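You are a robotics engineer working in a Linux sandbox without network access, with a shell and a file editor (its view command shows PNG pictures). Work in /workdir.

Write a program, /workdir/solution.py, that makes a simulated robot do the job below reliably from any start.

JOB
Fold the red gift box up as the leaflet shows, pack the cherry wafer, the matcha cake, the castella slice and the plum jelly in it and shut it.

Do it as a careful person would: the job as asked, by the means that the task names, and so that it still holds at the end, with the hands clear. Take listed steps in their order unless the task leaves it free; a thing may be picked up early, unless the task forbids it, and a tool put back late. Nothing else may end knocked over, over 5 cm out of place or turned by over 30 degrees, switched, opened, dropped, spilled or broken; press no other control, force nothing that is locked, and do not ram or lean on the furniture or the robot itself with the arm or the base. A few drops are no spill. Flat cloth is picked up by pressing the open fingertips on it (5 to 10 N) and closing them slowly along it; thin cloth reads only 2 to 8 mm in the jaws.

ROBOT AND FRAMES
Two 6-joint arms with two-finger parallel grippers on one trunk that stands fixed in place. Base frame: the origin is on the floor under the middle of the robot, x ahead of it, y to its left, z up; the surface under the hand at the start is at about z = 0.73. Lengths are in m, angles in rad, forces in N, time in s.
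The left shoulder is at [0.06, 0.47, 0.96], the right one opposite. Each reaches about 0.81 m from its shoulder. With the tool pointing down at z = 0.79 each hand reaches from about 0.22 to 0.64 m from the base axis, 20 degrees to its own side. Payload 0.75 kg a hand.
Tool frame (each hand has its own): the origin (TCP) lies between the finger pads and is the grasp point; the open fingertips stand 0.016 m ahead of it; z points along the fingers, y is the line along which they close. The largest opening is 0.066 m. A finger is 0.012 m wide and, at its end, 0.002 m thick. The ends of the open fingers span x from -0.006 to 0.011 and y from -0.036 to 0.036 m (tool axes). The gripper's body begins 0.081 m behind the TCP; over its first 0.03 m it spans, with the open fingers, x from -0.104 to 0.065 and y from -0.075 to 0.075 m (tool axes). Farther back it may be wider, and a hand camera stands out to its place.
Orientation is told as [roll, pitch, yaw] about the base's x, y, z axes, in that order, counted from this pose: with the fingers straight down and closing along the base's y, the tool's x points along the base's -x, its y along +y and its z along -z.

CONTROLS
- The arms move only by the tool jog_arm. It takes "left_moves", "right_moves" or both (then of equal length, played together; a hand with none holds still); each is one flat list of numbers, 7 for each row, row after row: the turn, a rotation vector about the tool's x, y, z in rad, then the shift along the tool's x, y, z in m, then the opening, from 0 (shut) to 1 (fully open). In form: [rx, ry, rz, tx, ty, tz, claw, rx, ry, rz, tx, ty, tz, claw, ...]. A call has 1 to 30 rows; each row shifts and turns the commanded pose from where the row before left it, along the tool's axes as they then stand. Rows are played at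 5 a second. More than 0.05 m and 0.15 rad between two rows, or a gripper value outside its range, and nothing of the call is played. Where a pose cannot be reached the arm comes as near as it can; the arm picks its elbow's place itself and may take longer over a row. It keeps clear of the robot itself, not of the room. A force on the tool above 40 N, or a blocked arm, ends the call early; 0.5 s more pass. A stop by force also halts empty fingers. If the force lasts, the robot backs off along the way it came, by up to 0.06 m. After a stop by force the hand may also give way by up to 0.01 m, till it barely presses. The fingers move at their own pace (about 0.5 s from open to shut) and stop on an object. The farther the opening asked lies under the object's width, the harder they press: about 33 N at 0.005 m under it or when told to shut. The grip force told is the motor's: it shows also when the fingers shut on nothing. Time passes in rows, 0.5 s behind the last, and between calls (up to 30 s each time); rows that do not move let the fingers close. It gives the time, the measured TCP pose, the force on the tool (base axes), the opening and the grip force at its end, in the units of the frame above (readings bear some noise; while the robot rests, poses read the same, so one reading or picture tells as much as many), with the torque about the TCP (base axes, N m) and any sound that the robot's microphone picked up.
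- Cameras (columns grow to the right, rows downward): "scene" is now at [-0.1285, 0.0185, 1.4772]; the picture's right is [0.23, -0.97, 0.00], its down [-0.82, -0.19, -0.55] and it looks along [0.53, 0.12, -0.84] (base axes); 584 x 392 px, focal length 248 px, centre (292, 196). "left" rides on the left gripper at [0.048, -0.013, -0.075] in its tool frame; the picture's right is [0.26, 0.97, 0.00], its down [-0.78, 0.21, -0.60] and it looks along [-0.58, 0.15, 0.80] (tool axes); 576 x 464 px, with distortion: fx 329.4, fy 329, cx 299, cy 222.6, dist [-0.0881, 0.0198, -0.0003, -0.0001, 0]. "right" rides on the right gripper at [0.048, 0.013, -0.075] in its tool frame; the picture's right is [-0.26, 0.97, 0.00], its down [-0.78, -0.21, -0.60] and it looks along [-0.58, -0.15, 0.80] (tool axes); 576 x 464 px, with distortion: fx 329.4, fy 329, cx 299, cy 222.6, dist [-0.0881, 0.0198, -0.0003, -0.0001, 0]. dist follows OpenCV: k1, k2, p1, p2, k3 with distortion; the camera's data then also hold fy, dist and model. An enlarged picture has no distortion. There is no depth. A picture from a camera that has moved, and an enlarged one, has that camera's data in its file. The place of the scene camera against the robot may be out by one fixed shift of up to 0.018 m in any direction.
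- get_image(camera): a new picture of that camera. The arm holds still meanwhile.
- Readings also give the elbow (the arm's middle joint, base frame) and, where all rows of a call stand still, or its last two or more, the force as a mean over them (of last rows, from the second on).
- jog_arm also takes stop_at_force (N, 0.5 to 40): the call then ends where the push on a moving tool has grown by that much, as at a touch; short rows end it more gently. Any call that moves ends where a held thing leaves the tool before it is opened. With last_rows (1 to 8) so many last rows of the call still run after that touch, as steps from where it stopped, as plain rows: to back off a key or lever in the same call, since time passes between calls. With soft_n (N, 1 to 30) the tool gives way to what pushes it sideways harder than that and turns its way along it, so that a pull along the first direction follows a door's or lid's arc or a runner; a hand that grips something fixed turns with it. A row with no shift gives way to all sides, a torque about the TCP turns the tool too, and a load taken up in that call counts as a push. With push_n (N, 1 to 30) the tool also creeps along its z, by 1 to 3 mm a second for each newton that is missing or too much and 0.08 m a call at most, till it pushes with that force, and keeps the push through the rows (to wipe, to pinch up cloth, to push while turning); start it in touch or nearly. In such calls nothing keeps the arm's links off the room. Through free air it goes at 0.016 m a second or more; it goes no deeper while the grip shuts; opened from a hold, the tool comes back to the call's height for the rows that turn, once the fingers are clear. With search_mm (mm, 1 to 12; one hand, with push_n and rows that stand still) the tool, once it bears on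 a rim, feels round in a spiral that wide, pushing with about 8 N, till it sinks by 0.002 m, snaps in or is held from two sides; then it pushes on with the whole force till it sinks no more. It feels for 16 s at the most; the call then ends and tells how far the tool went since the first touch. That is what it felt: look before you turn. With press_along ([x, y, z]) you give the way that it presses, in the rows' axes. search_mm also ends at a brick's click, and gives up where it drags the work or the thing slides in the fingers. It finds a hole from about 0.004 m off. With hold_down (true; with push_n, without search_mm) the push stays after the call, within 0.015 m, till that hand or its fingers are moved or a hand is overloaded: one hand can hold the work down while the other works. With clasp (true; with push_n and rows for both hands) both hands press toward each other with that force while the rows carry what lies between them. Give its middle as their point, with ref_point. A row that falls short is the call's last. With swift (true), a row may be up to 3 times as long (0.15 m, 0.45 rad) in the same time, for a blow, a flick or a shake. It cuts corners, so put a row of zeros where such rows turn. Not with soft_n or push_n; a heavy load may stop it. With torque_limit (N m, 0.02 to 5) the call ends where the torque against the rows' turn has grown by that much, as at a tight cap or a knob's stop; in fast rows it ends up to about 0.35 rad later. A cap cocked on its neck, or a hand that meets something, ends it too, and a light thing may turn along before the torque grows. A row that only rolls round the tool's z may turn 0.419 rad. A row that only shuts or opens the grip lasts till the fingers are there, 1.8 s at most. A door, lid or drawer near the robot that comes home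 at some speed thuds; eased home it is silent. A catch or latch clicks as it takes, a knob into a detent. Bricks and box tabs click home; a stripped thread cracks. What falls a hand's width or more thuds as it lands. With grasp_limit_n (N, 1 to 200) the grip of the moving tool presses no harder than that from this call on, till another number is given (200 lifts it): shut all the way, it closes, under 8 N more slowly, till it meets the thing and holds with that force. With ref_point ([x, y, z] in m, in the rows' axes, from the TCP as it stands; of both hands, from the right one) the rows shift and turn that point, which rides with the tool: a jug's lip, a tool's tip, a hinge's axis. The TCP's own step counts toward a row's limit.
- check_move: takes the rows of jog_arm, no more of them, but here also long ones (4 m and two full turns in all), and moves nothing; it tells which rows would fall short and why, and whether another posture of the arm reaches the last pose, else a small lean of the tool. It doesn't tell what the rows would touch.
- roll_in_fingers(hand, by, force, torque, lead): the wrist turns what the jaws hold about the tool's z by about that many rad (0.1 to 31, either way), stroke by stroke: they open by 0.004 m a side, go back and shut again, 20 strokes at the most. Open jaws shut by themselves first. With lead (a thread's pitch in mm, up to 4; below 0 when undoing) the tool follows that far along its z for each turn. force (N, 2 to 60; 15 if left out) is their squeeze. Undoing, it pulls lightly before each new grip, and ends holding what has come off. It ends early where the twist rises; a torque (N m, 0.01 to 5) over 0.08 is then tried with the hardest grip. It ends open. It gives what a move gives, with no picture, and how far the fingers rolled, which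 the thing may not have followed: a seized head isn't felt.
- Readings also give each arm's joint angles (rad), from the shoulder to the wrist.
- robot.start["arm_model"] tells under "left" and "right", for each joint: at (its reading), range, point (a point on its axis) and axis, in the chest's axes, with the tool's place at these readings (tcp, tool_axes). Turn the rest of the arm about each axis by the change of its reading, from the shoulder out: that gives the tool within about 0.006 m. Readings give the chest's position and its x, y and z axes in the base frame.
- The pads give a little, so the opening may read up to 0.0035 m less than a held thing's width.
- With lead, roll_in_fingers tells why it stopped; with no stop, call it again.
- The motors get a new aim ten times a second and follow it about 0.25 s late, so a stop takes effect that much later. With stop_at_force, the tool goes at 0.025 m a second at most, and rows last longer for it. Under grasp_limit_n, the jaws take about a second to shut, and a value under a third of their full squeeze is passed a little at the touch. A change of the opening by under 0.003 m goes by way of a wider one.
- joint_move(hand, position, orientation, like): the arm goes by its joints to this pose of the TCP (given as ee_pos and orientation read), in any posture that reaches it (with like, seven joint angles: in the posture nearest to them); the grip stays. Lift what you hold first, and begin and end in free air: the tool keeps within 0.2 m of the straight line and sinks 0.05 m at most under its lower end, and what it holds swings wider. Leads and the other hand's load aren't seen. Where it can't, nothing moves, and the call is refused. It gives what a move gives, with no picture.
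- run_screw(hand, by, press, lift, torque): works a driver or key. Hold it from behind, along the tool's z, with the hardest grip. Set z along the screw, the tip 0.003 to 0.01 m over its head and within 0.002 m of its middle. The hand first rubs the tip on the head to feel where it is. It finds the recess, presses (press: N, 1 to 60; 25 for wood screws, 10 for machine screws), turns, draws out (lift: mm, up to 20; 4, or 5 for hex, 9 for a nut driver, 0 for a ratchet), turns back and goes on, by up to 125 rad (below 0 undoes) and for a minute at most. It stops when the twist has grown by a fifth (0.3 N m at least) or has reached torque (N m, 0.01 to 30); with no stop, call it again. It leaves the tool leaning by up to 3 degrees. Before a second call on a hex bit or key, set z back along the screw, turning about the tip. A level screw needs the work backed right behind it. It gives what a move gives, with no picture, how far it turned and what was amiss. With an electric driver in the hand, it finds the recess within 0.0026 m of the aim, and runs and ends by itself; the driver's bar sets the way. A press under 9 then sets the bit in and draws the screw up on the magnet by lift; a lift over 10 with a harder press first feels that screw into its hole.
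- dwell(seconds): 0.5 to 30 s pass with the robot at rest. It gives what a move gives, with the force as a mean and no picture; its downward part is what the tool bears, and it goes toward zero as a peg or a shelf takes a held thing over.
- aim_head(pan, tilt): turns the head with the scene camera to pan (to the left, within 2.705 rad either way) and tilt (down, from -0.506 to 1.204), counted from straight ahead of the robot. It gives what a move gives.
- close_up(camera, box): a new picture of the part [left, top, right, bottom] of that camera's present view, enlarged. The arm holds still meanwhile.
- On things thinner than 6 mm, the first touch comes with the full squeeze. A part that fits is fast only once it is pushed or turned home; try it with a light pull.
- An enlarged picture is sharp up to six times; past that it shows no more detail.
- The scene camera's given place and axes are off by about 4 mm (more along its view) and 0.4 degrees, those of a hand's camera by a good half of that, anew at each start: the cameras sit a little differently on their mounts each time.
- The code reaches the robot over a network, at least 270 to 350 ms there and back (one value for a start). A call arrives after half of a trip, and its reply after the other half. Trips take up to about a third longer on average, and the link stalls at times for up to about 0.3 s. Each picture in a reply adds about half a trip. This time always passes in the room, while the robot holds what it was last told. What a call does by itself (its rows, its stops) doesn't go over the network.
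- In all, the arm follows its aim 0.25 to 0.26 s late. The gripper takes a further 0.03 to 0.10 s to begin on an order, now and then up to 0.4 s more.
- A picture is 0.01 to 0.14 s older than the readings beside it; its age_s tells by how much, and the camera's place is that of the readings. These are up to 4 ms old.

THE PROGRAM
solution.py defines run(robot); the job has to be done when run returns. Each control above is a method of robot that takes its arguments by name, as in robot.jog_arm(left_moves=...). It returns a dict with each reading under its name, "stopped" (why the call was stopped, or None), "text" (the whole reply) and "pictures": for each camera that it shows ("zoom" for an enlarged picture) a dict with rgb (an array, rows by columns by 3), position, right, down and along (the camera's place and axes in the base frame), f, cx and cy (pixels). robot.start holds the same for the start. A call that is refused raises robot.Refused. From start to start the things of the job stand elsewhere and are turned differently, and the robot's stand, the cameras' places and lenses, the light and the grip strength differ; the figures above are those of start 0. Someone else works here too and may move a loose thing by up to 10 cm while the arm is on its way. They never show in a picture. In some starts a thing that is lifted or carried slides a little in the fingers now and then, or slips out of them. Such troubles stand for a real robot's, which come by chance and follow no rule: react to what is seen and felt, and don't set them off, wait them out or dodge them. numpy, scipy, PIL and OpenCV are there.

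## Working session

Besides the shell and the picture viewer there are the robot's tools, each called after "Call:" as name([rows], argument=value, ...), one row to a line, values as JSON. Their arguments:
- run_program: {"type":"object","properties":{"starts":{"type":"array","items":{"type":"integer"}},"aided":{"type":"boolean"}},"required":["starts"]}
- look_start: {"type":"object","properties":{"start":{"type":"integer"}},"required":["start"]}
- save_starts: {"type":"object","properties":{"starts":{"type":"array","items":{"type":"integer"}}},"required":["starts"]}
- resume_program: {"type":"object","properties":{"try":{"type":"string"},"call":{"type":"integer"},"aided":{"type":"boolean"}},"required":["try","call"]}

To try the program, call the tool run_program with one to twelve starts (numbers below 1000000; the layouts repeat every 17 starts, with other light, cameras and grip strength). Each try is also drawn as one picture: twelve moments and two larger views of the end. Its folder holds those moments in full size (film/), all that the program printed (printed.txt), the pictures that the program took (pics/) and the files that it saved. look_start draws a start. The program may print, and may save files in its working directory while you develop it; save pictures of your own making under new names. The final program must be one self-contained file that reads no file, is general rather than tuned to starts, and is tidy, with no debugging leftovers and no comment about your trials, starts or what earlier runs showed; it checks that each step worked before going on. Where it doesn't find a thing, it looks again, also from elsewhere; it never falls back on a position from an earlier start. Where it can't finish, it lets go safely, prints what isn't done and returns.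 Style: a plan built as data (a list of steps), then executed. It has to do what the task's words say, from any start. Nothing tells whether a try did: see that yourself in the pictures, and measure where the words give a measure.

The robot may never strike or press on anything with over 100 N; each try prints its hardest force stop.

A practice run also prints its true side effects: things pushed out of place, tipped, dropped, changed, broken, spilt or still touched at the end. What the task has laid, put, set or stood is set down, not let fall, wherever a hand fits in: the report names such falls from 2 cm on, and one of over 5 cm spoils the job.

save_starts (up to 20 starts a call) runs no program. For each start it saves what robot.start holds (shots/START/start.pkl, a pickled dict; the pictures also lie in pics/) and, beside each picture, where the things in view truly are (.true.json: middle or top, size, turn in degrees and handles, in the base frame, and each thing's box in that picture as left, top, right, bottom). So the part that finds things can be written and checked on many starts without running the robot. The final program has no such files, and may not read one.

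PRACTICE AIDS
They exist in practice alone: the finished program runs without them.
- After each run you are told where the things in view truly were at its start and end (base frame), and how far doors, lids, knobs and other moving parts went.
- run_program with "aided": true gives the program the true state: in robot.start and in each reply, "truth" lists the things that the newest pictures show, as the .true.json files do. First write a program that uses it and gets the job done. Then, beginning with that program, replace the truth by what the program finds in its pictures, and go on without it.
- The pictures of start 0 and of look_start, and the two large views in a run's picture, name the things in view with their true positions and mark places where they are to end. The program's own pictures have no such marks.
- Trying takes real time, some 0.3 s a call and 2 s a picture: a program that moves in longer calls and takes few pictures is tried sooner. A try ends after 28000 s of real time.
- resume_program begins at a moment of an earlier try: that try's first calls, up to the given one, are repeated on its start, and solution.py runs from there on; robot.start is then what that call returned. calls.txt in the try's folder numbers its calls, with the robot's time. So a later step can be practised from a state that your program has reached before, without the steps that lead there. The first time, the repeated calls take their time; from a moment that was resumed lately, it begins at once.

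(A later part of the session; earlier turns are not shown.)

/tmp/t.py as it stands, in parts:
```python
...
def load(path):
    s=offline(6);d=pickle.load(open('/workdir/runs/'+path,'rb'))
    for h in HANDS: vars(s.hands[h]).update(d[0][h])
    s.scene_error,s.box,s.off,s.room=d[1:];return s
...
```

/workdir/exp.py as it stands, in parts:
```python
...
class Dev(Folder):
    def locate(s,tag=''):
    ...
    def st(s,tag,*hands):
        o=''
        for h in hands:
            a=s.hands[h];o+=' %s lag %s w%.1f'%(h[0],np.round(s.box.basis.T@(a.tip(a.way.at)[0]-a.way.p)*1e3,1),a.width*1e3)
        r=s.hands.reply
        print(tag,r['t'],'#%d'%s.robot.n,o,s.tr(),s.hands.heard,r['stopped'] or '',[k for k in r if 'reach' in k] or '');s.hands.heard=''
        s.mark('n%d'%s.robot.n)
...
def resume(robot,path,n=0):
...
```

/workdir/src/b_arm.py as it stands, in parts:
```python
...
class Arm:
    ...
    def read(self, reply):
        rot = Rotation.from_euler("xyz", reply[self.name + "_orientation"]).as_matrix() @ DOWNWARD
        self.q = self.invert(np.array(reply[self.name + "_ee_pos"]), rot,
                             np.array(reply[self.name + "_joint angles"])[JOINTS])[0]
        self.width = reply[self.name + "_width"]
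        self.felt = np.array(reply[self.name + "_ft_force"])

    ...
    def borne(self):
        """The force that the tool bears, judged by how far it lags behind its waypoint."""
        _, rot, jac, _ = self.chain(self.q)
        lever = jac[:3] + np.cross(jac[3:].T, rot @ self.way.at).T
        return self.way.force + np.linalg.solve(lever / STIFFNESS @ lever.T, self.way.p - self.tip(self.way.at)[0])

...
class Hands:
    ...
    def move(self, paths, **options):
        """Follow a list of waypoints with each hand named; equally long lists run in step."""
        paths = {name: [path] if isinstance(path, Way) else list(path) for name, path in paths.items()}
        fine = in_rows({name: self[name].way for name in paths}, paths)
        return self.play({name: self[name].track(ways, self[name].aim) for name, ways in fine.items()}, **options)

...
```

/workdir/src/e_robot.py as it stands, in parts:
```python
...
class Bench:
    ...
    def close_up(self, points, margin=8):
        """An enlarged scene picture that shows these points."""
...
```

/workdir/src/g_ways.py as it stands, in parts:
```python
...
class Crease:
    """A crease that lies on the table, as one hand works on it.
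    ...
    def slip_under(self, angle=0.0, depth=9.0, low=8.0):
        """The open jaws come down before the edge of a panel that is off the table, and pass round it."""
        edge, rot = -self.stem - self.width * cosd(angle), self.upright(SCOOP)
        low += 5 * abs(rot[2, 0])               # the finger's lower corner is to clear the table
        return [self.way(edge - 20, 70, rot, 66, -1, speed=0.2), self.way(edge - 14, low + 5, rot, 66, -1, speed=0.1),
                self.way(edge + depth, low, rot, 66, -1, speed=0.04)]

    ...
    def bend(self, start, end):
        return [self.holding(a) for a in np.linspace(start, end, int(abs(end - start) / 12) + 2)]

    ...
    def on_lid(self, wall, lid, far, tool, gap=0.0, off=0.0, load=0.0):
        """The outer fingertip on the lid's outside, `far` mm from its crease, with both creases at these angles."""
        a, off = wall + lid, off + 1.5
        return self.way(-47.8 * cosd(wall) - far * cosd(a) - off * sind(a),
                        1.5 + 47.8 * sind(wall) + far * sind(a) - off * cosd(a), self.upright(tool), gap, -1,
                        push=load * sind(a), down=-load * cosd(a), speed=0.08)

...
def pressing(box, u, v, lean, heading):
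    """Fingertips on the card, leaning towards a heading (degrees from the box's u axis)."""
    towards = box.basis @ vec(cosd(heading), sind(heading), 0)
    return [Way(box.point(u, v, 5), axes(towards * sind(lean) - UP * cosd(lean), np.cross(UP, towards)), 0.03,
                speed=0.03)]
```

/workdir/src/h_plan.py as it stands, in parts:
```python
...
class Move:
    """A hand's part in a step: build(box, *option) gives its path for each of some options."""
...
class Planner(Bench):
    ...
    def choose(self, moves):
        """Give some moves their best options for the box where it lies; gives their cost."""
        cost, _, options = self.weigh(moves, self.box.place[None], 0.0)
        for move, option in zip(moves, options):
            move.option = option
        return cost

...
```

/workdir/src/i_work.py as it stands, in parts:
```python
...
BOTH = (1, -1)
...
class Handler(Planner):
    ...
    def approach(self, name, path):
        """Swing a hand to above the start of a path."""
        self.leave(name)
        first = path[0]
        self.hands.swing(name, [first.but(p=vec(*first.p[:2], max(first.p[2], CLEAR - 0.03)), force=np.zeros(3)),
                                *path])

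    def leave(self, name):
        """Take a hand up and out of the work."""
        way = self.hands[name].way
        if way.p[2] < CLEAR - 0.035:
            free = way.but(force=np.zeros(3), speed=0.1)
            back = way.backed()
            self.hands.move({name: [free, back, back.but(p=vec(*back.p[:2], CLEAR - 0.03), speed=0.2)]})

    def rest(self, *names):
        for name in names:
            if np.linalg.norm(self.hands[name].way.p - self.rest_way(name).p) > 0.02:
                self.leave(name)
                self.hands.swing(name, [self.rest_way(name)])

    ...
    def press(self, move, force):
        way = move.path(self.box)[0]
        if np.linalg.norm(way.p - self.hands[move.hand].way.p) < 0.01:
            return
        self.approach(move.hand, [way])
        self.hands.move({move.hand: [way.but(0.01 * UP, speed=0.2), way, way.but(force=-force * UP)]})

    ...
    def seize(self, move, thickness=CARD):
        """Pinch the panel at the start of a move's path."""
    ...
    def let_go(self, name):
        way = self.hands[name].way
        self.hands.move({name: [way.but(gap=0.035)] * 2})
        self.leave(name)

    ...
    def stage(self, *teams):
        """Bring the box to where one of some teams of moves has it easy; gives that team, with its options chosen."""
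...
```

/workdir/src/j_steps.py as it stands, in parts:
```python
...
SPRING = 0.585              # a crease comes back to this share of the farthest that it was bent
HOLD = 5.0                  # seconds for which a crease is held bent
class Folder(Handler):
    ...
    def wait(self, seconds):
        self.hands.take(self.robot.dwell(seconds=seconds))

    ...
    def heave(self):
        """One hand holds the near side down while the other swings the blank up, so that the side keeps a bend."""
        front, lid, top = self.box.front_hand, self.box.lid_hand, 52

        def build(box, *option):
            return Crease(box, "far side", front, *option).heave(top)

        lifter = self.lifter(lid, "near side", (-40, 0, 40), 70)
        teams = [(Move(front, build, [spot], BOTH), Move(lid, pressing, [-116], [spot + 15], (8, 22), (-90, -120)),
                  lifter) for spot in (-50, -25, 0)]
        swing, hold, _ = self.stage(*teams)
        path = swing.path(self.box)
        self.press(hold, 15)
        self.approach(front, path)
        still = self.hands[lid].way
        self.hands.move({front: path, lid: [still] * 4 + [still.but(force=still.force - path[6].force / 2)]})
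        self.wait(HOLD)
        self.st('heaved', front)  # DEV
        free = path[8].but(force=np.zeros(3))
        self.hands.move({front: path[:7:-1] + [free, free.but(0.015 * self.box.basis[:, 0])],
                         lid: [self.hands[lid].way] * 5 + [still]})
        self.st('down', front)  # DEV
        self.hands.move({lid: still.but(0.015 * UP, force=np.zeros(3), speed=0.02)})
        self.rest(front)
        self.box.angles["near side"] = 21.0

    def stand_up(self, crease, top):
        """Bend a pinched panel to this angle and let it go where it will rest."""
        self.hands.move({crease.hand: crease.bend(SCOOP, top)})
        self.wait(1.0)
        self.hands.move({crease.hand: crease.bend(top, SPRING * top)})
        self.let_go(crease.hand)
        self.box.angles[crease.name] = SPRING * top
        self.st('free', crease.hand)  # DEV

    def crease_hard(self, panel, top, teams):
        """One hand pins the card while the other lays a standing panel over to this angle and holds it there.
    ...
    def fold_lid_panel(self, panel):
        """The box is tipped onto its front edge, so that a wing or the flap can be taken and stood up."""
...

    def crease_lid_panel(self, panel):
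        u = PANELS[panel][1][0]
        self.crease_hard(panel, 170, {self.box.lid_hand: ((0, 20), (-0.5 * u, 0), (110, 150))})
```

Call:
resume_program(try="063_start6", call=441, aided=true)

```text
start 6: the program ran to its end; ended at 1276 s after 33 calls; force stops 0; side effects: none; picture: runs/064_start6/film.png
truly, at the start (base frame, m): red gift box middle [0.454, -0.016, 0.731], turned 5.0 degrees; cherry wafer middle [0.376, 0.439, 0.743], turned -66.0 degrees; red gift box inside top [0.454, -0.014, 0.733], turned 5.0 degrees; matcha cake middle [0.369, -0.412, 0.743], turned 13.0 degrees; castella slice middle [0.469, 0.476, 0.743], turned -71.0 degrees; plum jelly middle [0.341, -0.316, 0.743], turned 22.0 degrees; red gift box left front ear middle [0.349, -0.134, 0.731], turned to -0.0 degrees (shut 90.0, open 0.0); red gift box left side middle [0.339, -0.027, 0.731], turned to 0.0 degrees (shut 90.0, open 0.0); red gift box left lid wing middle [0.329, 0.183, 0.731], turned to 0.0 degrees (shut 90.0, open 0.0); red gift box front wall middle [0.464, -0.121, 0.731], turned to -0.0 degrees (shut 90.0, open 0.0); red gift box lid middle [0.434, 0.19, 0.731], turned to 0.0 degrees (shut 90.0, open 0.0); red gift box wall top middle [0.466, -0.148, 0.731], turned to -0.0 degrees (shut 90.0, open 0.0); red gift box inner wall middle [0.469, -0.175, 0.731], turned to 0.0 degrees (shut 90.0, open 0.0); red gift box lid flap middle [0.425, 0.285, 0.731], turned to 0.0 degrees (shut 90.0, open 0.0); red gift box left back ear middle [0.329, 0.078, 0.731], turned to 0.0 degrees (shut 90.0, open 0.0); red gift box back wall middle [0.444, 0.09, 0.731], turned to -0.0 degrees (shut 90.0, open 0.0)
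truly, at the end (base frame, m): red gift box middle [0.337, -0.012, 0.731], turned 10.0 degrees; cherry wafer middle [0.376, 0.439, 0.743], turned -66.0 degrees; red gift box inside top [0.337, -0.01, 0.733], turned 10.0 degrees; matcha cake middle [0.369, -0.412, 0.743], turned 13.0 degrees; castella slice middle [0.469, 0.476, 0.743], turned -71.0 degrees; plum jelly middle [0.341, -0.316, 0.743], turned 22.0 degrees; brown sweets tray middle [0.355, -0.364, 0.737], turned 17.0 degrees; black sweets tray middle [0.423, 0.458, 0.737], turned -69.0 degrees; red gift box lid middle [0.323, 0.072, 0.842], turned to 57.1 degrees (shut 90.0, open 0.0); red gift box wall top middle [0.351, -0.089, 0.78], turned to 82.1 degrees (shut 90.0, open 0.0); red gift box right lid wing middle [0.409, 0.068, 0.839], turned to 98.5 degrees (shut 90.0, open 0.0); red gift box front wall middle [0.351, -0.093, 0.756], turned to 89.5 degrees (shut 90.0, open 0.0); red gift box lid flap middle [0.33, 0.029, 0.904], turned to 99.7 degrees (shut 90.0, open 0.0); red gift box inner wall middle [0.35, -0.086, 0.757], turned to 97.0 degrees (shut 90.0, open 0.0); red gift box back wall middle [0.321, 0.083, 0.751], turned to 52.6 degrees (shut 90.0, open 0.0); red gift box left lid wing middle [0.243, 0.039, 0.839], turned to 100.0 degrees (shut 90.0, open 0.0)
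truly, parts that move: red gift box left front ear turns from 90 (shut) to 0 (open) degrees: -0 at the start, -0 to -0 on the way, -0 at the end; red gift box left side turns from 90 (shut) to 0 (open) degrees: 0 at the start, 0 to 89.7 on the way, 89.5 at the end; red gift box left lid wing turns from 90 (shut) to 0 (open) degrees: 0 at the start, 0 to 100.1 on the way, 100 at the end; red gift box front wall turns from 90 (shut) to 0 (open) degrees: -0 at the start, -0 to 90.5 on the way, 89.5 at the end; red gift box lid turns from 90 (shut) to 0 (open) degrees: 0 at the start, -0.6 to 92.3 on the way, 57.1 at the end; red gift box wall top turns from 90 (shut) to 0 (open) degrees: -0 at the start, -0 to 82.1 on the way, 82.1 at the end; red gift box inner wall turns from 90 (shut) to 0 (open) degrees: 0 at the start, 0 to 97.3 on the way, 97 at the end; red gift box lid flap turns from 90 (shut) to 0 (open) degrees: 0 at the start, 0 to 101.5 on the way, 99.7 at the end
, 1, -20), (30, 90)]
hold 1229.4 #451  r lag [0.  2.5 3.5] w30.4 box [0.335, -0.007, 0.732] 10 tilt 0   
shut 1235.1 #453  l lag [-0.1 -0.1 -1.2] w0.1 box [0.335, -0.007, 0.732] 10 tilt 0   
      [-0.1  0.6  1. ]
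shut 1236.4 #454  l lag [-0.4  0.5 -2.8] w0.1 box [0.335, -0.007, 0.732] 10 tilt 0; back wall 51.8   
      [-0.2  0.9  1.9]
shut 1238.3 #455  l lag [-1.2 -2.7  1.8] w0.1 box [0.335, -0.007, 0.733] 10 tilt 1; lid 7.4; back wall 75.7   
      [0.1 0.3 0.1]
shut 1240.0 #456  l lag [ 0.2  2.5 -0.6] w0.1 box [0.335, -0.007, 0.734] 10 tilt 2; lid 16.4; back wall 90.5   
      [ 0.3 -2.9 -1.3]
shut 1241.3 #457  l lag [ 0.2  1.8 -1.2] w0.1 box [0.335, -0.007, 0.734] 10 tilt 2; lid 31.7; back wall 90.5   
      [ 0.2 -1.8 -0.7]
shut 1242.6 #458  l lag [ 0.1  1.3 -3.3] w0.1 box [0.335, -0.007, 0.734] 10 tilt 2; lid 48; back wall 90.5   
      [-0.2  0.1  0.9]
shut 1243.8 #459  l lag [-0.2  1.6 -3.3] w0.1 box [0.335, -0.007, 0.733] 10 tilt 1; lid 62.6; back wall 90.5   
      [-0.  -0.1  0.6]
Fgone 1251.1 #461  l lag [-0.6  0.4 -3.1] w0.1 box [0.335, -0.009, 0.731] 10 tilt 0; lid 62.4; back wall 90.5   
shut 1252.5 #462  l lag [-0.8  1.2 -3.2] w0.1 box [0.335, -0.009, 0.731] 10 tilt 0; lid 72.6; back wall 90.5   
      [0.  0.3 0.7]
shut 1253.6 #463  l lag [-0.4  0.8 -3.1] w0.1 box [0.336, -0.01, 0.731] 10 tilt 0; lid 78.8; back wall 90.5   
      [-0.1  0.7  0.9]
shut 1254.7 #464  l lag [-0.2  1.1 -3.4] w0.1 box [0.336, -0.01, 0.731] 10 tilt 0; lid 85; back wall 90.5   
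      [-0.1  0.7  1. ]
shut 1255.9 #465  l lag [-0.2  1.5 -3.6] w0.1 box [0.336, -0.01, 0.731] 10 tilt 0; lid 89.3; back wall 90.5   
      [0.  0.5 0.9]
shut 1257.0 #466  l lag [ 0.2  1.1 -1.1] w0.1 box [0.336, -0.011, 0.731] 10 tilt 0; lid 92.1; back wall 90.5   
      [ 0.1 -0.2 -0.7]
press 1258.2 #467  l lag [-0.1  0.2 -1.7] w0.1 box [0.336, -0.011, 0.731] 10 tilt 0; lid 92.2; back wall 90.5   
press 1259.5 #468  l lag [-0.   0.1 -2.1] w0.1 box [0.336, -0.011, 0.731] 10 tilt 0; lid 92.2; back wall 90.6   
press 1260.9 #469  l lag [-0.   0.2 -2.2] w0.1 box [0.336, -0.011, 0.731] 10 tilt 0; lid 92.2; back wall 90.5   
up 1269.2 #471  l lag [-3.  -0.3 -1.1] w0.1 box [0.336, -0.011, 0.731] 10 tilt 0; lid 80.9; back wall 86.2   
LOC  [ 2.3 -3.8 -0.4] [ 0.342 -0.012  9.962] {'front wall': 89.5, 'wall top': 82.1, 'inner wall': 97.0, 'back wall': 52.6, 'lid': 57.1, 'flap': 99.7, 'near wing': 100.0, 'far back ear': 89.3, 'far wing': 98.5}
== 1275.0 #474  box [0.337, -0.012, 0.731] 10 tilt 0
```

```bash
cd /workdir; python3 - <<'E'
p='src/j_steps.py';s=open(p).read()
s=s.replace('''        self.wait(1.0)
        self.hands.move({crease.hand: crease.bend(top, SPRING * top)})''','''        self.wait(HOLD)
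        self.hands.move({crease.hand: crease.bend(top, SPRING * top)})''')
s=s.replace('''    def crease_lid_panel(self, panel):
        u = PANELS[panel][1][0]
        self.crease_hard(panel, 170, {self.box.lid_hand: ((0, 20), (-0.5 * u, 0), (110, 150))})
''','''    def crease_lid_panel(self, panel, top):
        u = PANELS[panel][1][0]
        self.crease_hard(panel, top, {self.box.lid_hand: ((0, 20), (-0.5 * u, 0), (145,))})

    def raise_lid(self):
        """One hand holds the box by a side, the other gets under the lid's end and carries it up."""
        front, lid = self.box.front_hand, self.box.lid_hand

        def build(box, *option):
            crease = Crease(box, "back wall", lid, *option)
            return crease.slip_under() + crease.raise_lid()

        tipper, lifter = self.stage((self.tipper(front, -82, -5, (-10,)), Move(lid, build, (-30, 0, 30), BOTH, (-20, 0, 20))))
        self.seize(tipper)
        level, tipped = tipper.path(self.box)
        path = lifter.path(self.box)
        self.approach(lid, path)
        self.hands.move({front: tipped})
        self.hands.move({lid: path[:3]})
        self.hands.move({front: level.but(force=-6 * UP)})
        self.hands.move({lid: path[3:]})
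        self.wait(HOLD)
        self.st('held', front, lid)  # DEV
        self.hands.move({lid: path[-2:6:-1]})
        self.leave(lid)
        self.let_go(front)
        self.box.angles.update({"back wall": 53.0, "lid": 4.0})
''');open(p,'w').write(s)
E
cat > solution.py <<'E'
import sys;sys.path.insert(0,'/workdir')
from exp import *
def run(robot):
    s=resume(robot,'061',281);H=s.hands;F,L='right','left';robot=s.robot
    for p in ('near wing','far wing','flap'):
        s.fold_lid_panel(p);s.rest(F,L);s.locate();s.st('==')
    s.crease_lid_panel(p,130);s.rest(F,L);s.locate();s.st('==')
    s.raise_lid();s.rest(F,L);s.locate();s.st('==')
E
```

```text
(no output)
```

Call:
resume_program(try="061_start6", call=281, aided=true)

```text
start 6: the program ran to its end; ended at 1053 s after 92 calls; force stops 0; side effects: none; picture: runs/065_start6/film.png
truly, at the start (base frame, m): red gift box middle [0.454, -0.016, 0.731], turned 5.0 degrees; cherry wafer middle [0.376, 0.439, 0.743], turned -66.0 degrees; red gift box inside top [0.454, -0.014, 0.733], turned 5.0 degrees; matcha cake middle [0.369, -0.412, 0.743], turned 13.0 degrees; castella slice middle [0.469, 0.476, 0.743], turned -71.0 degrees; plum jelly middle [0.341, -0.316, 0.743], turned 22.0 degrees; red gift box left front ear middle [0.349, -0.134, 0.731], turned to -0.0 degrees (shut 90.0, open 0.0); red gift box left side middle [0.339, -0.027, 0.731], turned to 0.0 degrees (shut 90.0, open 0.0); red gift box left lid wing middle [0.329, 0.183, 0.731], turned to 0.0 degrees (shut 90.0, open 0.0); red gift box front wall middle [0.464, -0.121, 0.731], turned to -0.0 degrees (shut 90.0, open 0.0); red gift box lid middle [0.434, 0.19, 0.731], turned to 0.0 degrees (shut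 90.0, open 0.0); red gift box wall top middle [0.466, -0.148, 0.731], turned to -0.0 degrees (shut 90.0, open 0.0); red gift box inner wall middle [0.469, -0.175, 0.731], turned to 0.0 degrees (shut 90.0, open 0.0); red gift box lid flap middle [0.425, 0.285, 0.731], turned to 0.0 degrees (shut 90.0, open 0.0); red gift box left back ear middle [0.329, 0.078, 0.731], turned to 0.0 degrees (shut 90.0, open 0.0); red gift box back wall middle [0.444, 0.09, 0.731], turned to -0.0 degrees (shut 90.0, open 0.0)
truly, at the end (base frame, m): red gift box middle [0.339, -0.062, 0.731], turned 6.0 degrees; cherry wafer middle [0.376, 0.439, 0.743], turned -66.0 degrees; red gift box inside top [0.339, -0.06, 0.733], turned 6.0 degrees; matcha cake middle [0.369, -0.412, 0.743], turned 13.0 degrees; castella slice middle [0.469, 0.476, 0.743], turned -71.0 degrees; plum jelly middle [0.341, -0.316, 0.743], turned 22.0 degrees; brown sweets tray middle [0.355, -0.364, 0.737], turned 17.0 degrees; black sweets tray middle [0.423, 0.458, 0.737], turned -69.0 degrees; red gift box lid flap middle [0.318, 0.149, 0.889], turned to 81.5 degrees (shut 90.0, open 0.0); red gift box wall top middle [0.347, -0.14, 0.78], turned to 81.8 degrees (shut 90.0, open 0.0); red gift box lid middle [0.322, 0.108, 0.819], turned to 3.7 degrees (shut 90.0, open 0.0); red gift box front wall middle [0.347, -0.144, 0.756], turned to 89.5 degrees (shut 90.0, open 0.0); red gift box inner wall middle [0.346, -0.137, 0.757], turned to 97.2 degrees (shut 90.0, open 0.0); red gift box right lid wing middle [0.421, 0.109, 0.831], turned to 53.6 degrees (shut 90.0, open 0.0); red gift box left lid wing middle [0.228, 0.089, 0.832], turned to 61.6 degrees (shut 90.0, open 0.0); red gift box left side middle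 [0.248, -0.071, 0.756], turned to 89.6 degrees (shut 90.0, open 0.0)
truly, parts that move: red gift box left front ear turns from 90 (shut) to 0 (open) degrees: -0 at the start, -0 to -0 on the way, -0 at the end; red gift box left side turns from 90 (shut) to 0 (open) degrees: 0 at the start, 0 to 90.1 on the way, 89.6 at the end; red gift box left lid wing turns from 90 (shut) to 0 (open) degrees: 0 at the start, 0 to 107.4 on the way, 61.6 at the end; red gift box front wall turns from 90 (shut) to 0 (open) degrees: -0 at the start, -0 to 89.5 on the way, 89.5 at the end; red gift box lid turns from 90 (shut) to 0 (open) degrees: 0 at the start, -0.6 to 13.7 on the way, 3.7 at the end; red gift box wall top turns from 90 (shut) to 0 (open) degrees: -0 at the start, -0 to 81.8 on the way, 81.8 at the end; red gift box inner wall turns from 90 (shut) to 0 (open) degrees: 0 at the start, 0 to 97.5 on the way, 97.2 at the end; red gift box lid flap turns from 90 (shut) to 0 (open) degrees: 0 at the start, 0 to 139.6 on the way, 81.5 at the end
ront wall': 89.5, 'wall top': 81.6, 'inner wall': 97.5, 'near wing': 61.8}
  staged 0.1 [('near side', 0, 1, 15), (-20, -1, 40)]
tipped 861.8 #310  r lag [ 0.2 -1.2 -4.4] w1.8 box [0.355, 0.016, 0.737] 10 tilt 4   
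scoop 869.2 #313  l lag [ 0.4 -0.6 -0.7] w2.0 box [0.353, 0.019, 0.732] 9 tilt 0; Rlid wing 45.7   
free 893.7 #321  l lag [ 1.9  1.6 -1.2] w34.7 box [0.356, 0.019, 0.732] 10 tilt 0; Rlid wing 60.7   
LOC  [ 2.  -1.7  0.2] [ 0.361  0.019 10.217] {'front wall': 89.5, 'wall top': 81.7, 'inner wall': 97.3, 'near wing': 61.7, 'far wing': 60.7}
== 898.7 #323  box [0.356, 0.019, 0.732] 10 tilt 0   
  staged 0.3 [('near side', 0, -1, -15), (0, 1, 0)]
tipped 914.1 #327  r lag [-1.   0.5 -4. ] w1.9 box [0.355, 0.017, 0.737] 10 tilt 4; back wall -1.6   
scoop 921.3 #330  l lag [-2.4 -0.2 -0.4] w2.0 box [0.355, 0.021, 0.732] 10 tilt 0; lid flap 45.2; lid 1.8   
free 945.9 #338  l lag [ 1.1  0.3 -1.2] w34.5 box [0.357, 0.021, 0.731] 10 tilt 0; lid flap 62.2   
LOC  [ 1.1  1.9 -0.2] [ 0.362  0.021 10.012] {'front wall': 89.5, 'wall top': 81.8, 'inner wall': 97.3, 'flap': 62.2, 'near wing': 61.6, 'far wing': 60.6}
== 949.2 #340  box [0.357, 0.021, 0.731] 10 tilt 0   
  place 1.6 -> 0.2 [ 0.34 -0.06  5.  ]
  slide ('far side', 40, -1, 30, 'left') 0.0
LOC  [-0.3  2.1 -0.1] [ 0.34  -0.058  4.946] {'front wall': 89.5, 'wall top': 81.8, 'inner wall': 97.3, 'flap': 62.2, 'near wing': 61.6, 'far wing': 60.6}
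  staged 0.1 [('left', 20, 1, -30), (0, 145, 36, 30)]
short -3.2 989.6 #352  l lag [-0.3  1.7 -2.4] w40.3 box [0.335, -0.056, 0.731] 5 tilt 0; lid flap 138.2   
over 994.0 #353  l lag [-0.3  0.8 -2.6] w40.3 box [0.335, -0.056, 0.731] 5 tilt 0; lid flap 139.6   
free 997.1 #354  l lag [ 0.1 -0.  -1.4] w39.8 box [0.335, -0.056, 0.731] 5 tilt 0; lid flap 81.8   
LOC  [ 0.8  2.4 -0. ] [ 0.34  -0.055  4.944] {'front wall': 89.5, 'wall top': 81.8, 'inner wall': 97.3, 'flap': 81.7, 'near wing': 61.6, 'far wing': 60.6}
== 1008.1 #359  box [0.335, -0.056, 0.732] 5 tilt 0   
  staged 0.0 [('far side', -10, -1, -15), (0, 1, 0)]
held 1037.8 #367  r lag [ 3.3 -2.9 -1.5] w1.8 l lag [ 1.3  1.5 -0.1] w65.9 box [0.339, -0.063, 0.731] 6 tilt 0; lid 13.3; Rback ear 90; Rlid wing 54.4; back wall 90.5   
LOC  [3.8 0.9 1.5] [ 0.344 -0.055  6.451] {'front wall': 89.5, 'wall top': 81.8, 'inner wall': 97.2, 'back wall': 52.9, 'lid': 3.7, 'flap': 81.5, 'near back ear': 86.9, 'near wing': 61.6, 'far back ear': 88.0, 'far wing': 53.6}
== 1052.7 #373  box [0.339, -0.062, 0.731] 6 tilt 0
```

```bash
cd /workdir; cat > solution.py <<'E'
import sys;sys.path.insert(0,'/workdir')
from exp import *
def run(robot):
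    s=resume(robot,'065',373);H=s.hands;F,L='right','left';robot=s.robot
    def build(box,*o):
        c=Crease(box,'back wall',L,*o)
        return [c.on_lid(52,4,110,25,off=30),c.on_lid(52,4,110,25)]+[c.on_lid(*r,load=1) for r in ((70,14,110,25),(90,18,110,30),(90,32,110,36),(90,46,110,42),(90,54,110,46),(90,60,110,50),(90,65,110,55))]
    def top(box,lean,heading): return [w.but(0.046*UP) for w in pressing(box,0,-76.5,lean,heading)]
    push=Move(L,build,(0,),BOTH,(-20,0,20));hold=Move(F,top,(30,),(60,75,90))
    print(s.choose([push]),s.choose([hold]),s.choose((push,hold)),push.option,hold.option);s.press(hold,8);s.st('hold',F)
    p=push.path(s.box)
    s.approach(L,p)
    for k,w in enumerate(p):
        H.move({L:w});s.st('shut',L);print('     ',np.round(s.box.basis.T@H[L].borne(),1))
    s.robot.close_up(camera='scene',box=[240,160,386,258])
    s.st('end',L,F)
E
```

```text
(no output)
```

Call:
resume_program(try="065_start6", call=373, aided=true)

```text
start 6: the program ran to its end; ended at 1076 s after 13 calls; force stops 0; side effects: gb box lid is still touched; gb box roll is still touched; gb box flap is still touched; picture: runs/066_start6/film.png
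truly, at the start (base frame, m): red gift box middle [0.454, -0.016, 0.731], turned 5.0 degrees; cherry wafer middle [0.376, 0.439, 0.743], turned -66.0 degrees; red gift box inside top [0.454, -0.014, 0.733], turned 5.0 degrees; matcha cake middle [0.369, -0.412, 0.743], turned 13.0 degrees; castella slice middle [0.469, 0.476, 0.743], turned -71.0 degrees; plum jelly middle [0.341, -0.316, 0.743], turned 22.0 degrees; red gift box left front ear middle [0.349, -0.134, 0.731], turned to -0.0 degrees (shut 90.0, open 0.0); red gift box left side middle [0.339, -0.027, 0.731], turned to 0.0 degrees (shut 90.0, open 0.0); red gift box left lid wing middle [0.329, 0.183, 0.731], turned to 0.0 degrees (shut 90.0, open 0.0); red gift box front wall middle [0.464, -0.121, 0.731], turned to -0.0 degrees (shut 90.0, open 0.0); red gift box lid middle [0.434, 0.19, 0.731], turned to 0.0 degrees (shut 90.0, open 0.0); red gift box wall top middle [0.466, -0.148, 0.731], turned to -0.0 degrees (shut 90.0, open 0.0); red gift box inner wall middle [0.469, -0.175, 0.731], turned to 0.0 degrees (shut 90.0, open 0.0); red gift box lid flap middle [0.425, 0.285, 0.731], turned to 0.0 degrees (shut 90.0, open 0.0); red gift box left back ear middle [0.329, 0.078, 0.731], turned to 0.0 degrees (shut 90.0, open 0.0); red gift box back wall middle [0.444, 0.09, 0.731], turned to -0.0 degrees (shut 90.0, open 0.0)
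truly, at the end (base frame, m): red gift box middle [0.345, -0.086, 0.731], turned 2.0 degrees; cherry wafer middle [0.376, 0.439, 0.743], turned -66.0 degrees; red gift box inside top [0.345, -0.084, 0.733], turned 2.0 degrees; matcha cake middle [0.369, -0.412, 0.743], turned 13.0 degrees; castella slice middle [0.469, 0.476, 0.743], turned -71.0 degrees; plum jelly middle [0.341, -0.316, 0.743], turned 22.0 degrees; red gift box wall top middle [0.347, -0.164, 0.78], turned to 87.7 degrees (shut 90.0, open 0.0); red gift box lid middle [0.344, -0.065, 0.827], turned to 50.6 degrees (shut 90.0, open 0.0); red gift box inner wall middle [0.347, -0.161, 0.756], turned to 91.4 degrees (shut 90.0, open 0.0); red gift box front wall middle [0.347, -0.168, 0.756], turned to 89.4 degrees (shut 90.0, open 0.0); red gift box lid flap middle [0.346, -0.138, 0.861], turned to 84.9 degrees (shut 90.0, open 0.0); red gift box right lid wing middle [0.444, -0.072, 0.819], turned to 45.8 degrees (shut 90.0, open 0.0); red gift box left side middle [0.253, -0.089, 0.756], turned to 89.1 degrees (shut 90.0, open 0.0); red gift box back wall middle [0.342, -0.005, 0.756], turned to 90.7 degrees (shut 90.0, open 0.0); red gift box left lid wing middle [0.244, -0.078, 0.819], turned to 43.7 degrees (shut 90.0, open 0.0); red gift box right side middle [0.436, -0.083, 0.756], turned to 90.8 degrees (shut 90.0, open 0.0)
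truly, parts that move: red gift box left front ear turns from 90 (shut) to 0 (open) degrees: -0 at the start, -0 to -0 on the way, -0 at the end; red gift box left side turns from 90 (shut) to 0 (open) degrees: 0 at the start, 0 to 90.3 on the way, 89.1 at the end; red gift box left lid wing turns from 90 (shut) to 0 (open) degrees: 0 at the start, 0 to 107.4 on the way, 43.7 at the end; red gift box front wall turns from 90 (shut) to 0 (open) degrees: -0 at the start, -0 to 89.5 on the way, 89.4 at the end; red gift box lid turns from 90 (shut) to 0 (open) degrees: 0 at the start, -0.6 to 50.6 on the way, 50.6 at the end; red gift box wall top turns from 90 (shut) to 0 (open) degrees: -0 at the start, -0 to 87.7 on the way, 87.7 at the end; red gift box inner wall turns from 90 (shut) to 0 (open) degrees: 0 at the start, 0 to 97.4 on the way, 91.4 at the end; red gift box lid flap turns from 90 (shut) to 0 (open) degrees: 0 at the start, 0 to 144.6 on the way, 84.9 at the end
0.010108773061357136 2.549431214525288e-05 0.18898569773941695 (0, 1, -20) (30, 90)
hold 1059.0 #375  r lag [-0.9  2.8 -0.7] w29.6 box [0.338, -0.062, 0.732] 6 tilt 0; wall top 84.1; inner wall 95; back wall 41.4   
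shut 1064.8 #377  l lag [ 0.  -2.  -4.1] w0.0 box [0.338, -0.062, 0.732] 6 tilt 0; wall top 85.1; inner wall 94.1; lid flap 84.7; back wall 41.9   
      [-0.7  2.9  3.8]
shut 1066.0 #378  l lag [-2.8 -0.8 -3.8] w0.0 box [0.338, -0.062, 0.732] 6 tilt 0; wall top 85.3; inner wall 93.8; lid flap 84.7; back wall 50.2   
      [-0.   1.9  2.6]
shut 1067.9 #379  l lag [-0.7 -3.6 -1.8] w0.0 box [0.338, -0.062, 0.736] 6 tilt 3; wall top 85.8; lid 5.6; inner wall 93.3; lid flap 84.7; back wall 71.9   
      [-0.7  2.5  2.7]
shut 1069.7 #380  l lag [-1.5 -2.1 -0.5] w0.0 box [0.337, -0.063, 0.738] 6 tilt 5; wall top 85.8; lid 11.4; inner wall 93.3; lid flap 84.7; back wall 90.5   
      [-0.2  0.9  0.8]
shut 1071.0 #381  l lag [-1.2 -1.4 -0.7] w0.0 box [0.337, -0.063, 0.738] 6 tilt 4; wall top 85.8; lid 27.3; inner wall 93.3; lid flap 84.7; back wall 90.5   
      [-0.2  0.6  0.5]
shut 1072.3 #382  l lag [-1.5 -0.2  0. ] w0.0 box [0.337, -0.063, 0.738] 6 tilt 4; wall top 85.8; lid 43.1; inner wall 93.3; lid flap 84.7; back wall 90.5   
      [ 0.2 -0.8 -0.8]
shut 1073.4 #383  l lag [-0.5  0.8  5.3] w0.0 box [0.338, -0.064, 0.738] 5 tilt 5; wall top 86.1; lid 48.7; inner wall 93.1; lid flap 84.7; Rlid wing 50; back wall 90.8; Llid wing 47.6   
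      [ 1.  -4.2 -4.4]
shut 1074.4 #384  l lag [4.4 0.1 5.3] w0.0 box [0.344, -0.081, 0.731] 2 tilt 0; wall top 87.7; lid 49.6; inner wall 91.4; Rlid wing 48.4; back wall 90.7; Llid wing 46.1   
      [-0.1 -2.1 -3.5]
shut 1075.5 #385  l lag [ 4.5 -0.7 12.2] w0.0 box [0.345, -0.086, 0.731] 2 tilt 0; wall top 87.7; lid 50.6; inner wall 91.4; lid flap 85.1; Rlid wing 46.2; back wall 90.7; Llid wing 44   
      [ 0.4 -4.3 -7.1]
end 1075.5 #386  l lag [ 4.5 -0.7 12.2] w0.0 r lag [ -5.2  -8.1 -14.8] w30.0 box [0.345, -0.086, 0.731] 2 tilt 0; wall top 87.7; lid 50.6; inner wall 91.4; lid flap 85.1; Rlid wing 46.2; back wall 90.7; Llid wing 44
```

View /workdir/runs/066_start6/film.png

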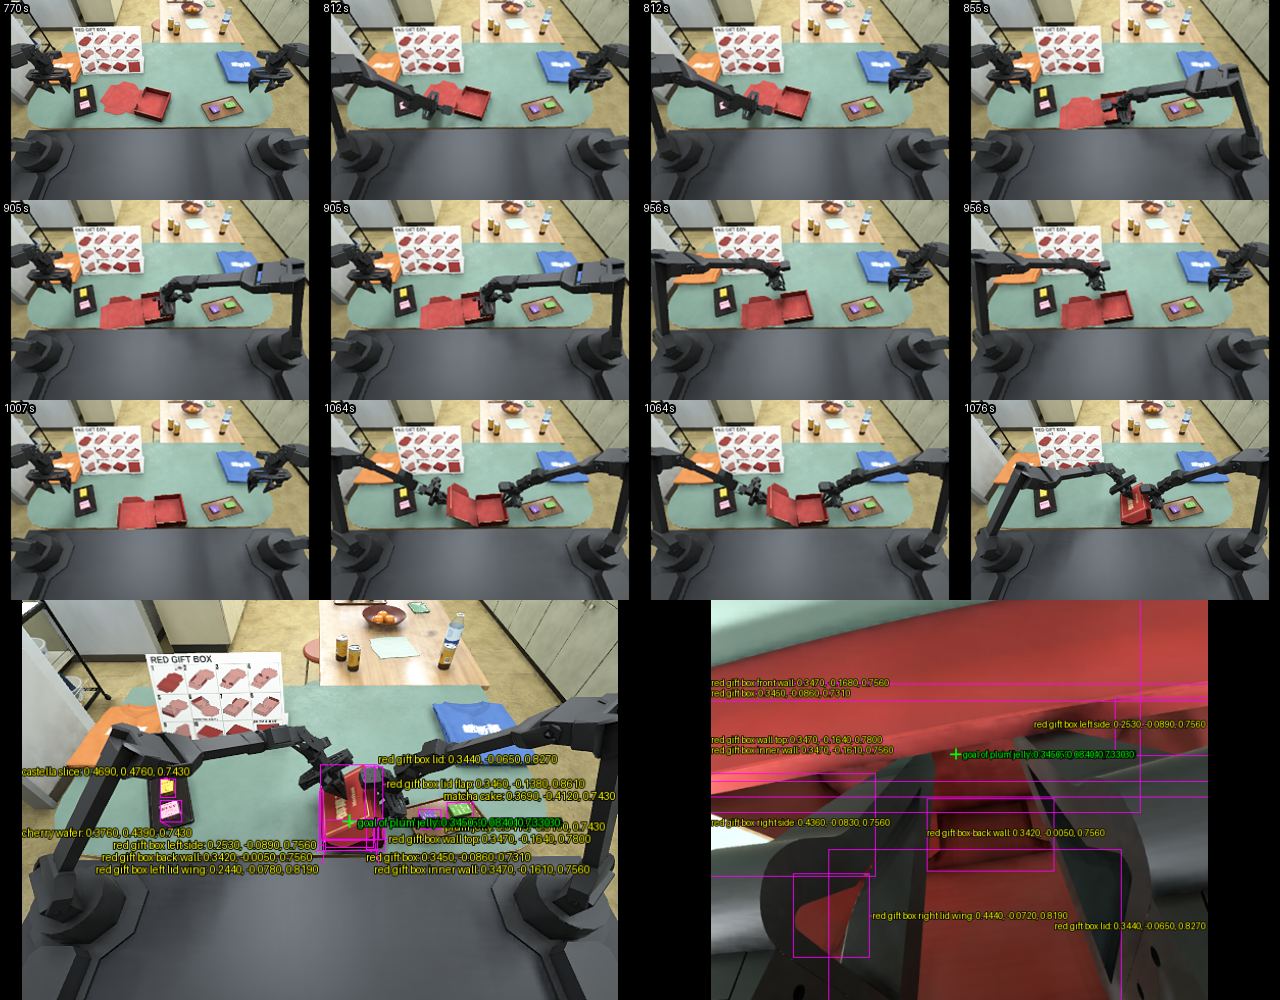

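```bash
cd /workdir; python3 - <<'E'
import json,glob
for k in (0,6,9):
  for t in json.load(open(glob.glob('shots/%d/pics/*scene.true.json'%k)[0])):
    if isinstance(t,dict) and 'gift' not in t['name']: print(k,t)
E
```

```text
(no output)
```

```bash
cd /workdir; ls shots/0 shots/0/pics; python3 - <<'E'
import json,glob
for k in (0,9):
  d=json.load(open(glob.glob('shots/%d/pics/*scene.true.json'%k)[0]))
  if isinstance(d,dict): print(list(d));d=d.get('things',d)
  for t in d:
    if 'gift' not in t['name']: print(k,t)
E
```

```text
shots/0:
pics
start.pkl

shots/0/pics:
000_left.json
000_left.png
000_left.true.json
000_right.json
000_right.png
000_right.true.json
000_scene.json
000_scene.png
000_scene.true.json
['time_s', 'things']
0 {'name': 'cherry wafer', 'centre': [0.332, 0.405, 0.743], 'size': [0.052, 0.052, 0.019], 'yaw': -75.0, 'tilt': 0, 'foot_top_z': [0.734, 0.753], 'box': [207, 174, 224, 188]}
0 {'name': 'matcha cake', 'centre': [0.465, -0.408, 0.743], 'size': [0.04, 0.06, 0.019], 'yaw': 78.0, 'tilt': 0, 'foot_top_z': [0.734, 0.753], 'box': [440, 185, 455, 204]}
0 {'name': 'castella slice', 'centre': [0.43, 0.426, 0.743], 'size': [0.038, 0.062, 0.019], 'yaw': -80.0, 'tilt': 0, 'foot_top_z': [0.734, 0.753], 'box': [214, 152, 227, 168]}
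0 {'name': 'plum jelly', 'centre': [0.366, -0.395, 0.743], 'size': [0.046, 0.046, 0.019], 'yaw': 87.0, 'tilt': 0, 'foot_top_z': [0.734, 0.753], 'box': [438, 210, 455, 226]}
['time_s', 'things']
9 {'name': 'cherry wafer', 'centre': [0.405, 0.279, 0.743], 'size': [0.052, 0.052, 0.019], 'yaw': -22.0, 'tilt': 0, 'foot_top_z': [0.734, 0.753], 'box': [142, 240, 167, 259]}
9 {'name': 'matcha cake', 'centre': [0.345, -0.562, 0.743], 'size': [0.04, 0.06, 0.019], 'yaw': -15.0, 'tilt': 0, 'foot_top_z': [0.734, 0.753], 'box': [404, 209, 426, 221]}
9 {'name': 'castella slice', 'centre': [0.447, 0.37, 0.743], 'size': [0.038, 0.062, 0.019], 'yaw': -27.0, 'tilt': 0, 'foot_top_z': [0.734, 0.753], 'box': [111, 235, 138, 252]}
9 {'name': 'plum jelly', 'centre': [0.364, -0.464, 0.743], 'size': [0.046, 0.046, 0.019], 'yaw': -6.0, 'tilt': 0, 'foot_top_z': [0.734, 0.753], 'box': [376, 208, 395, 223]}
```

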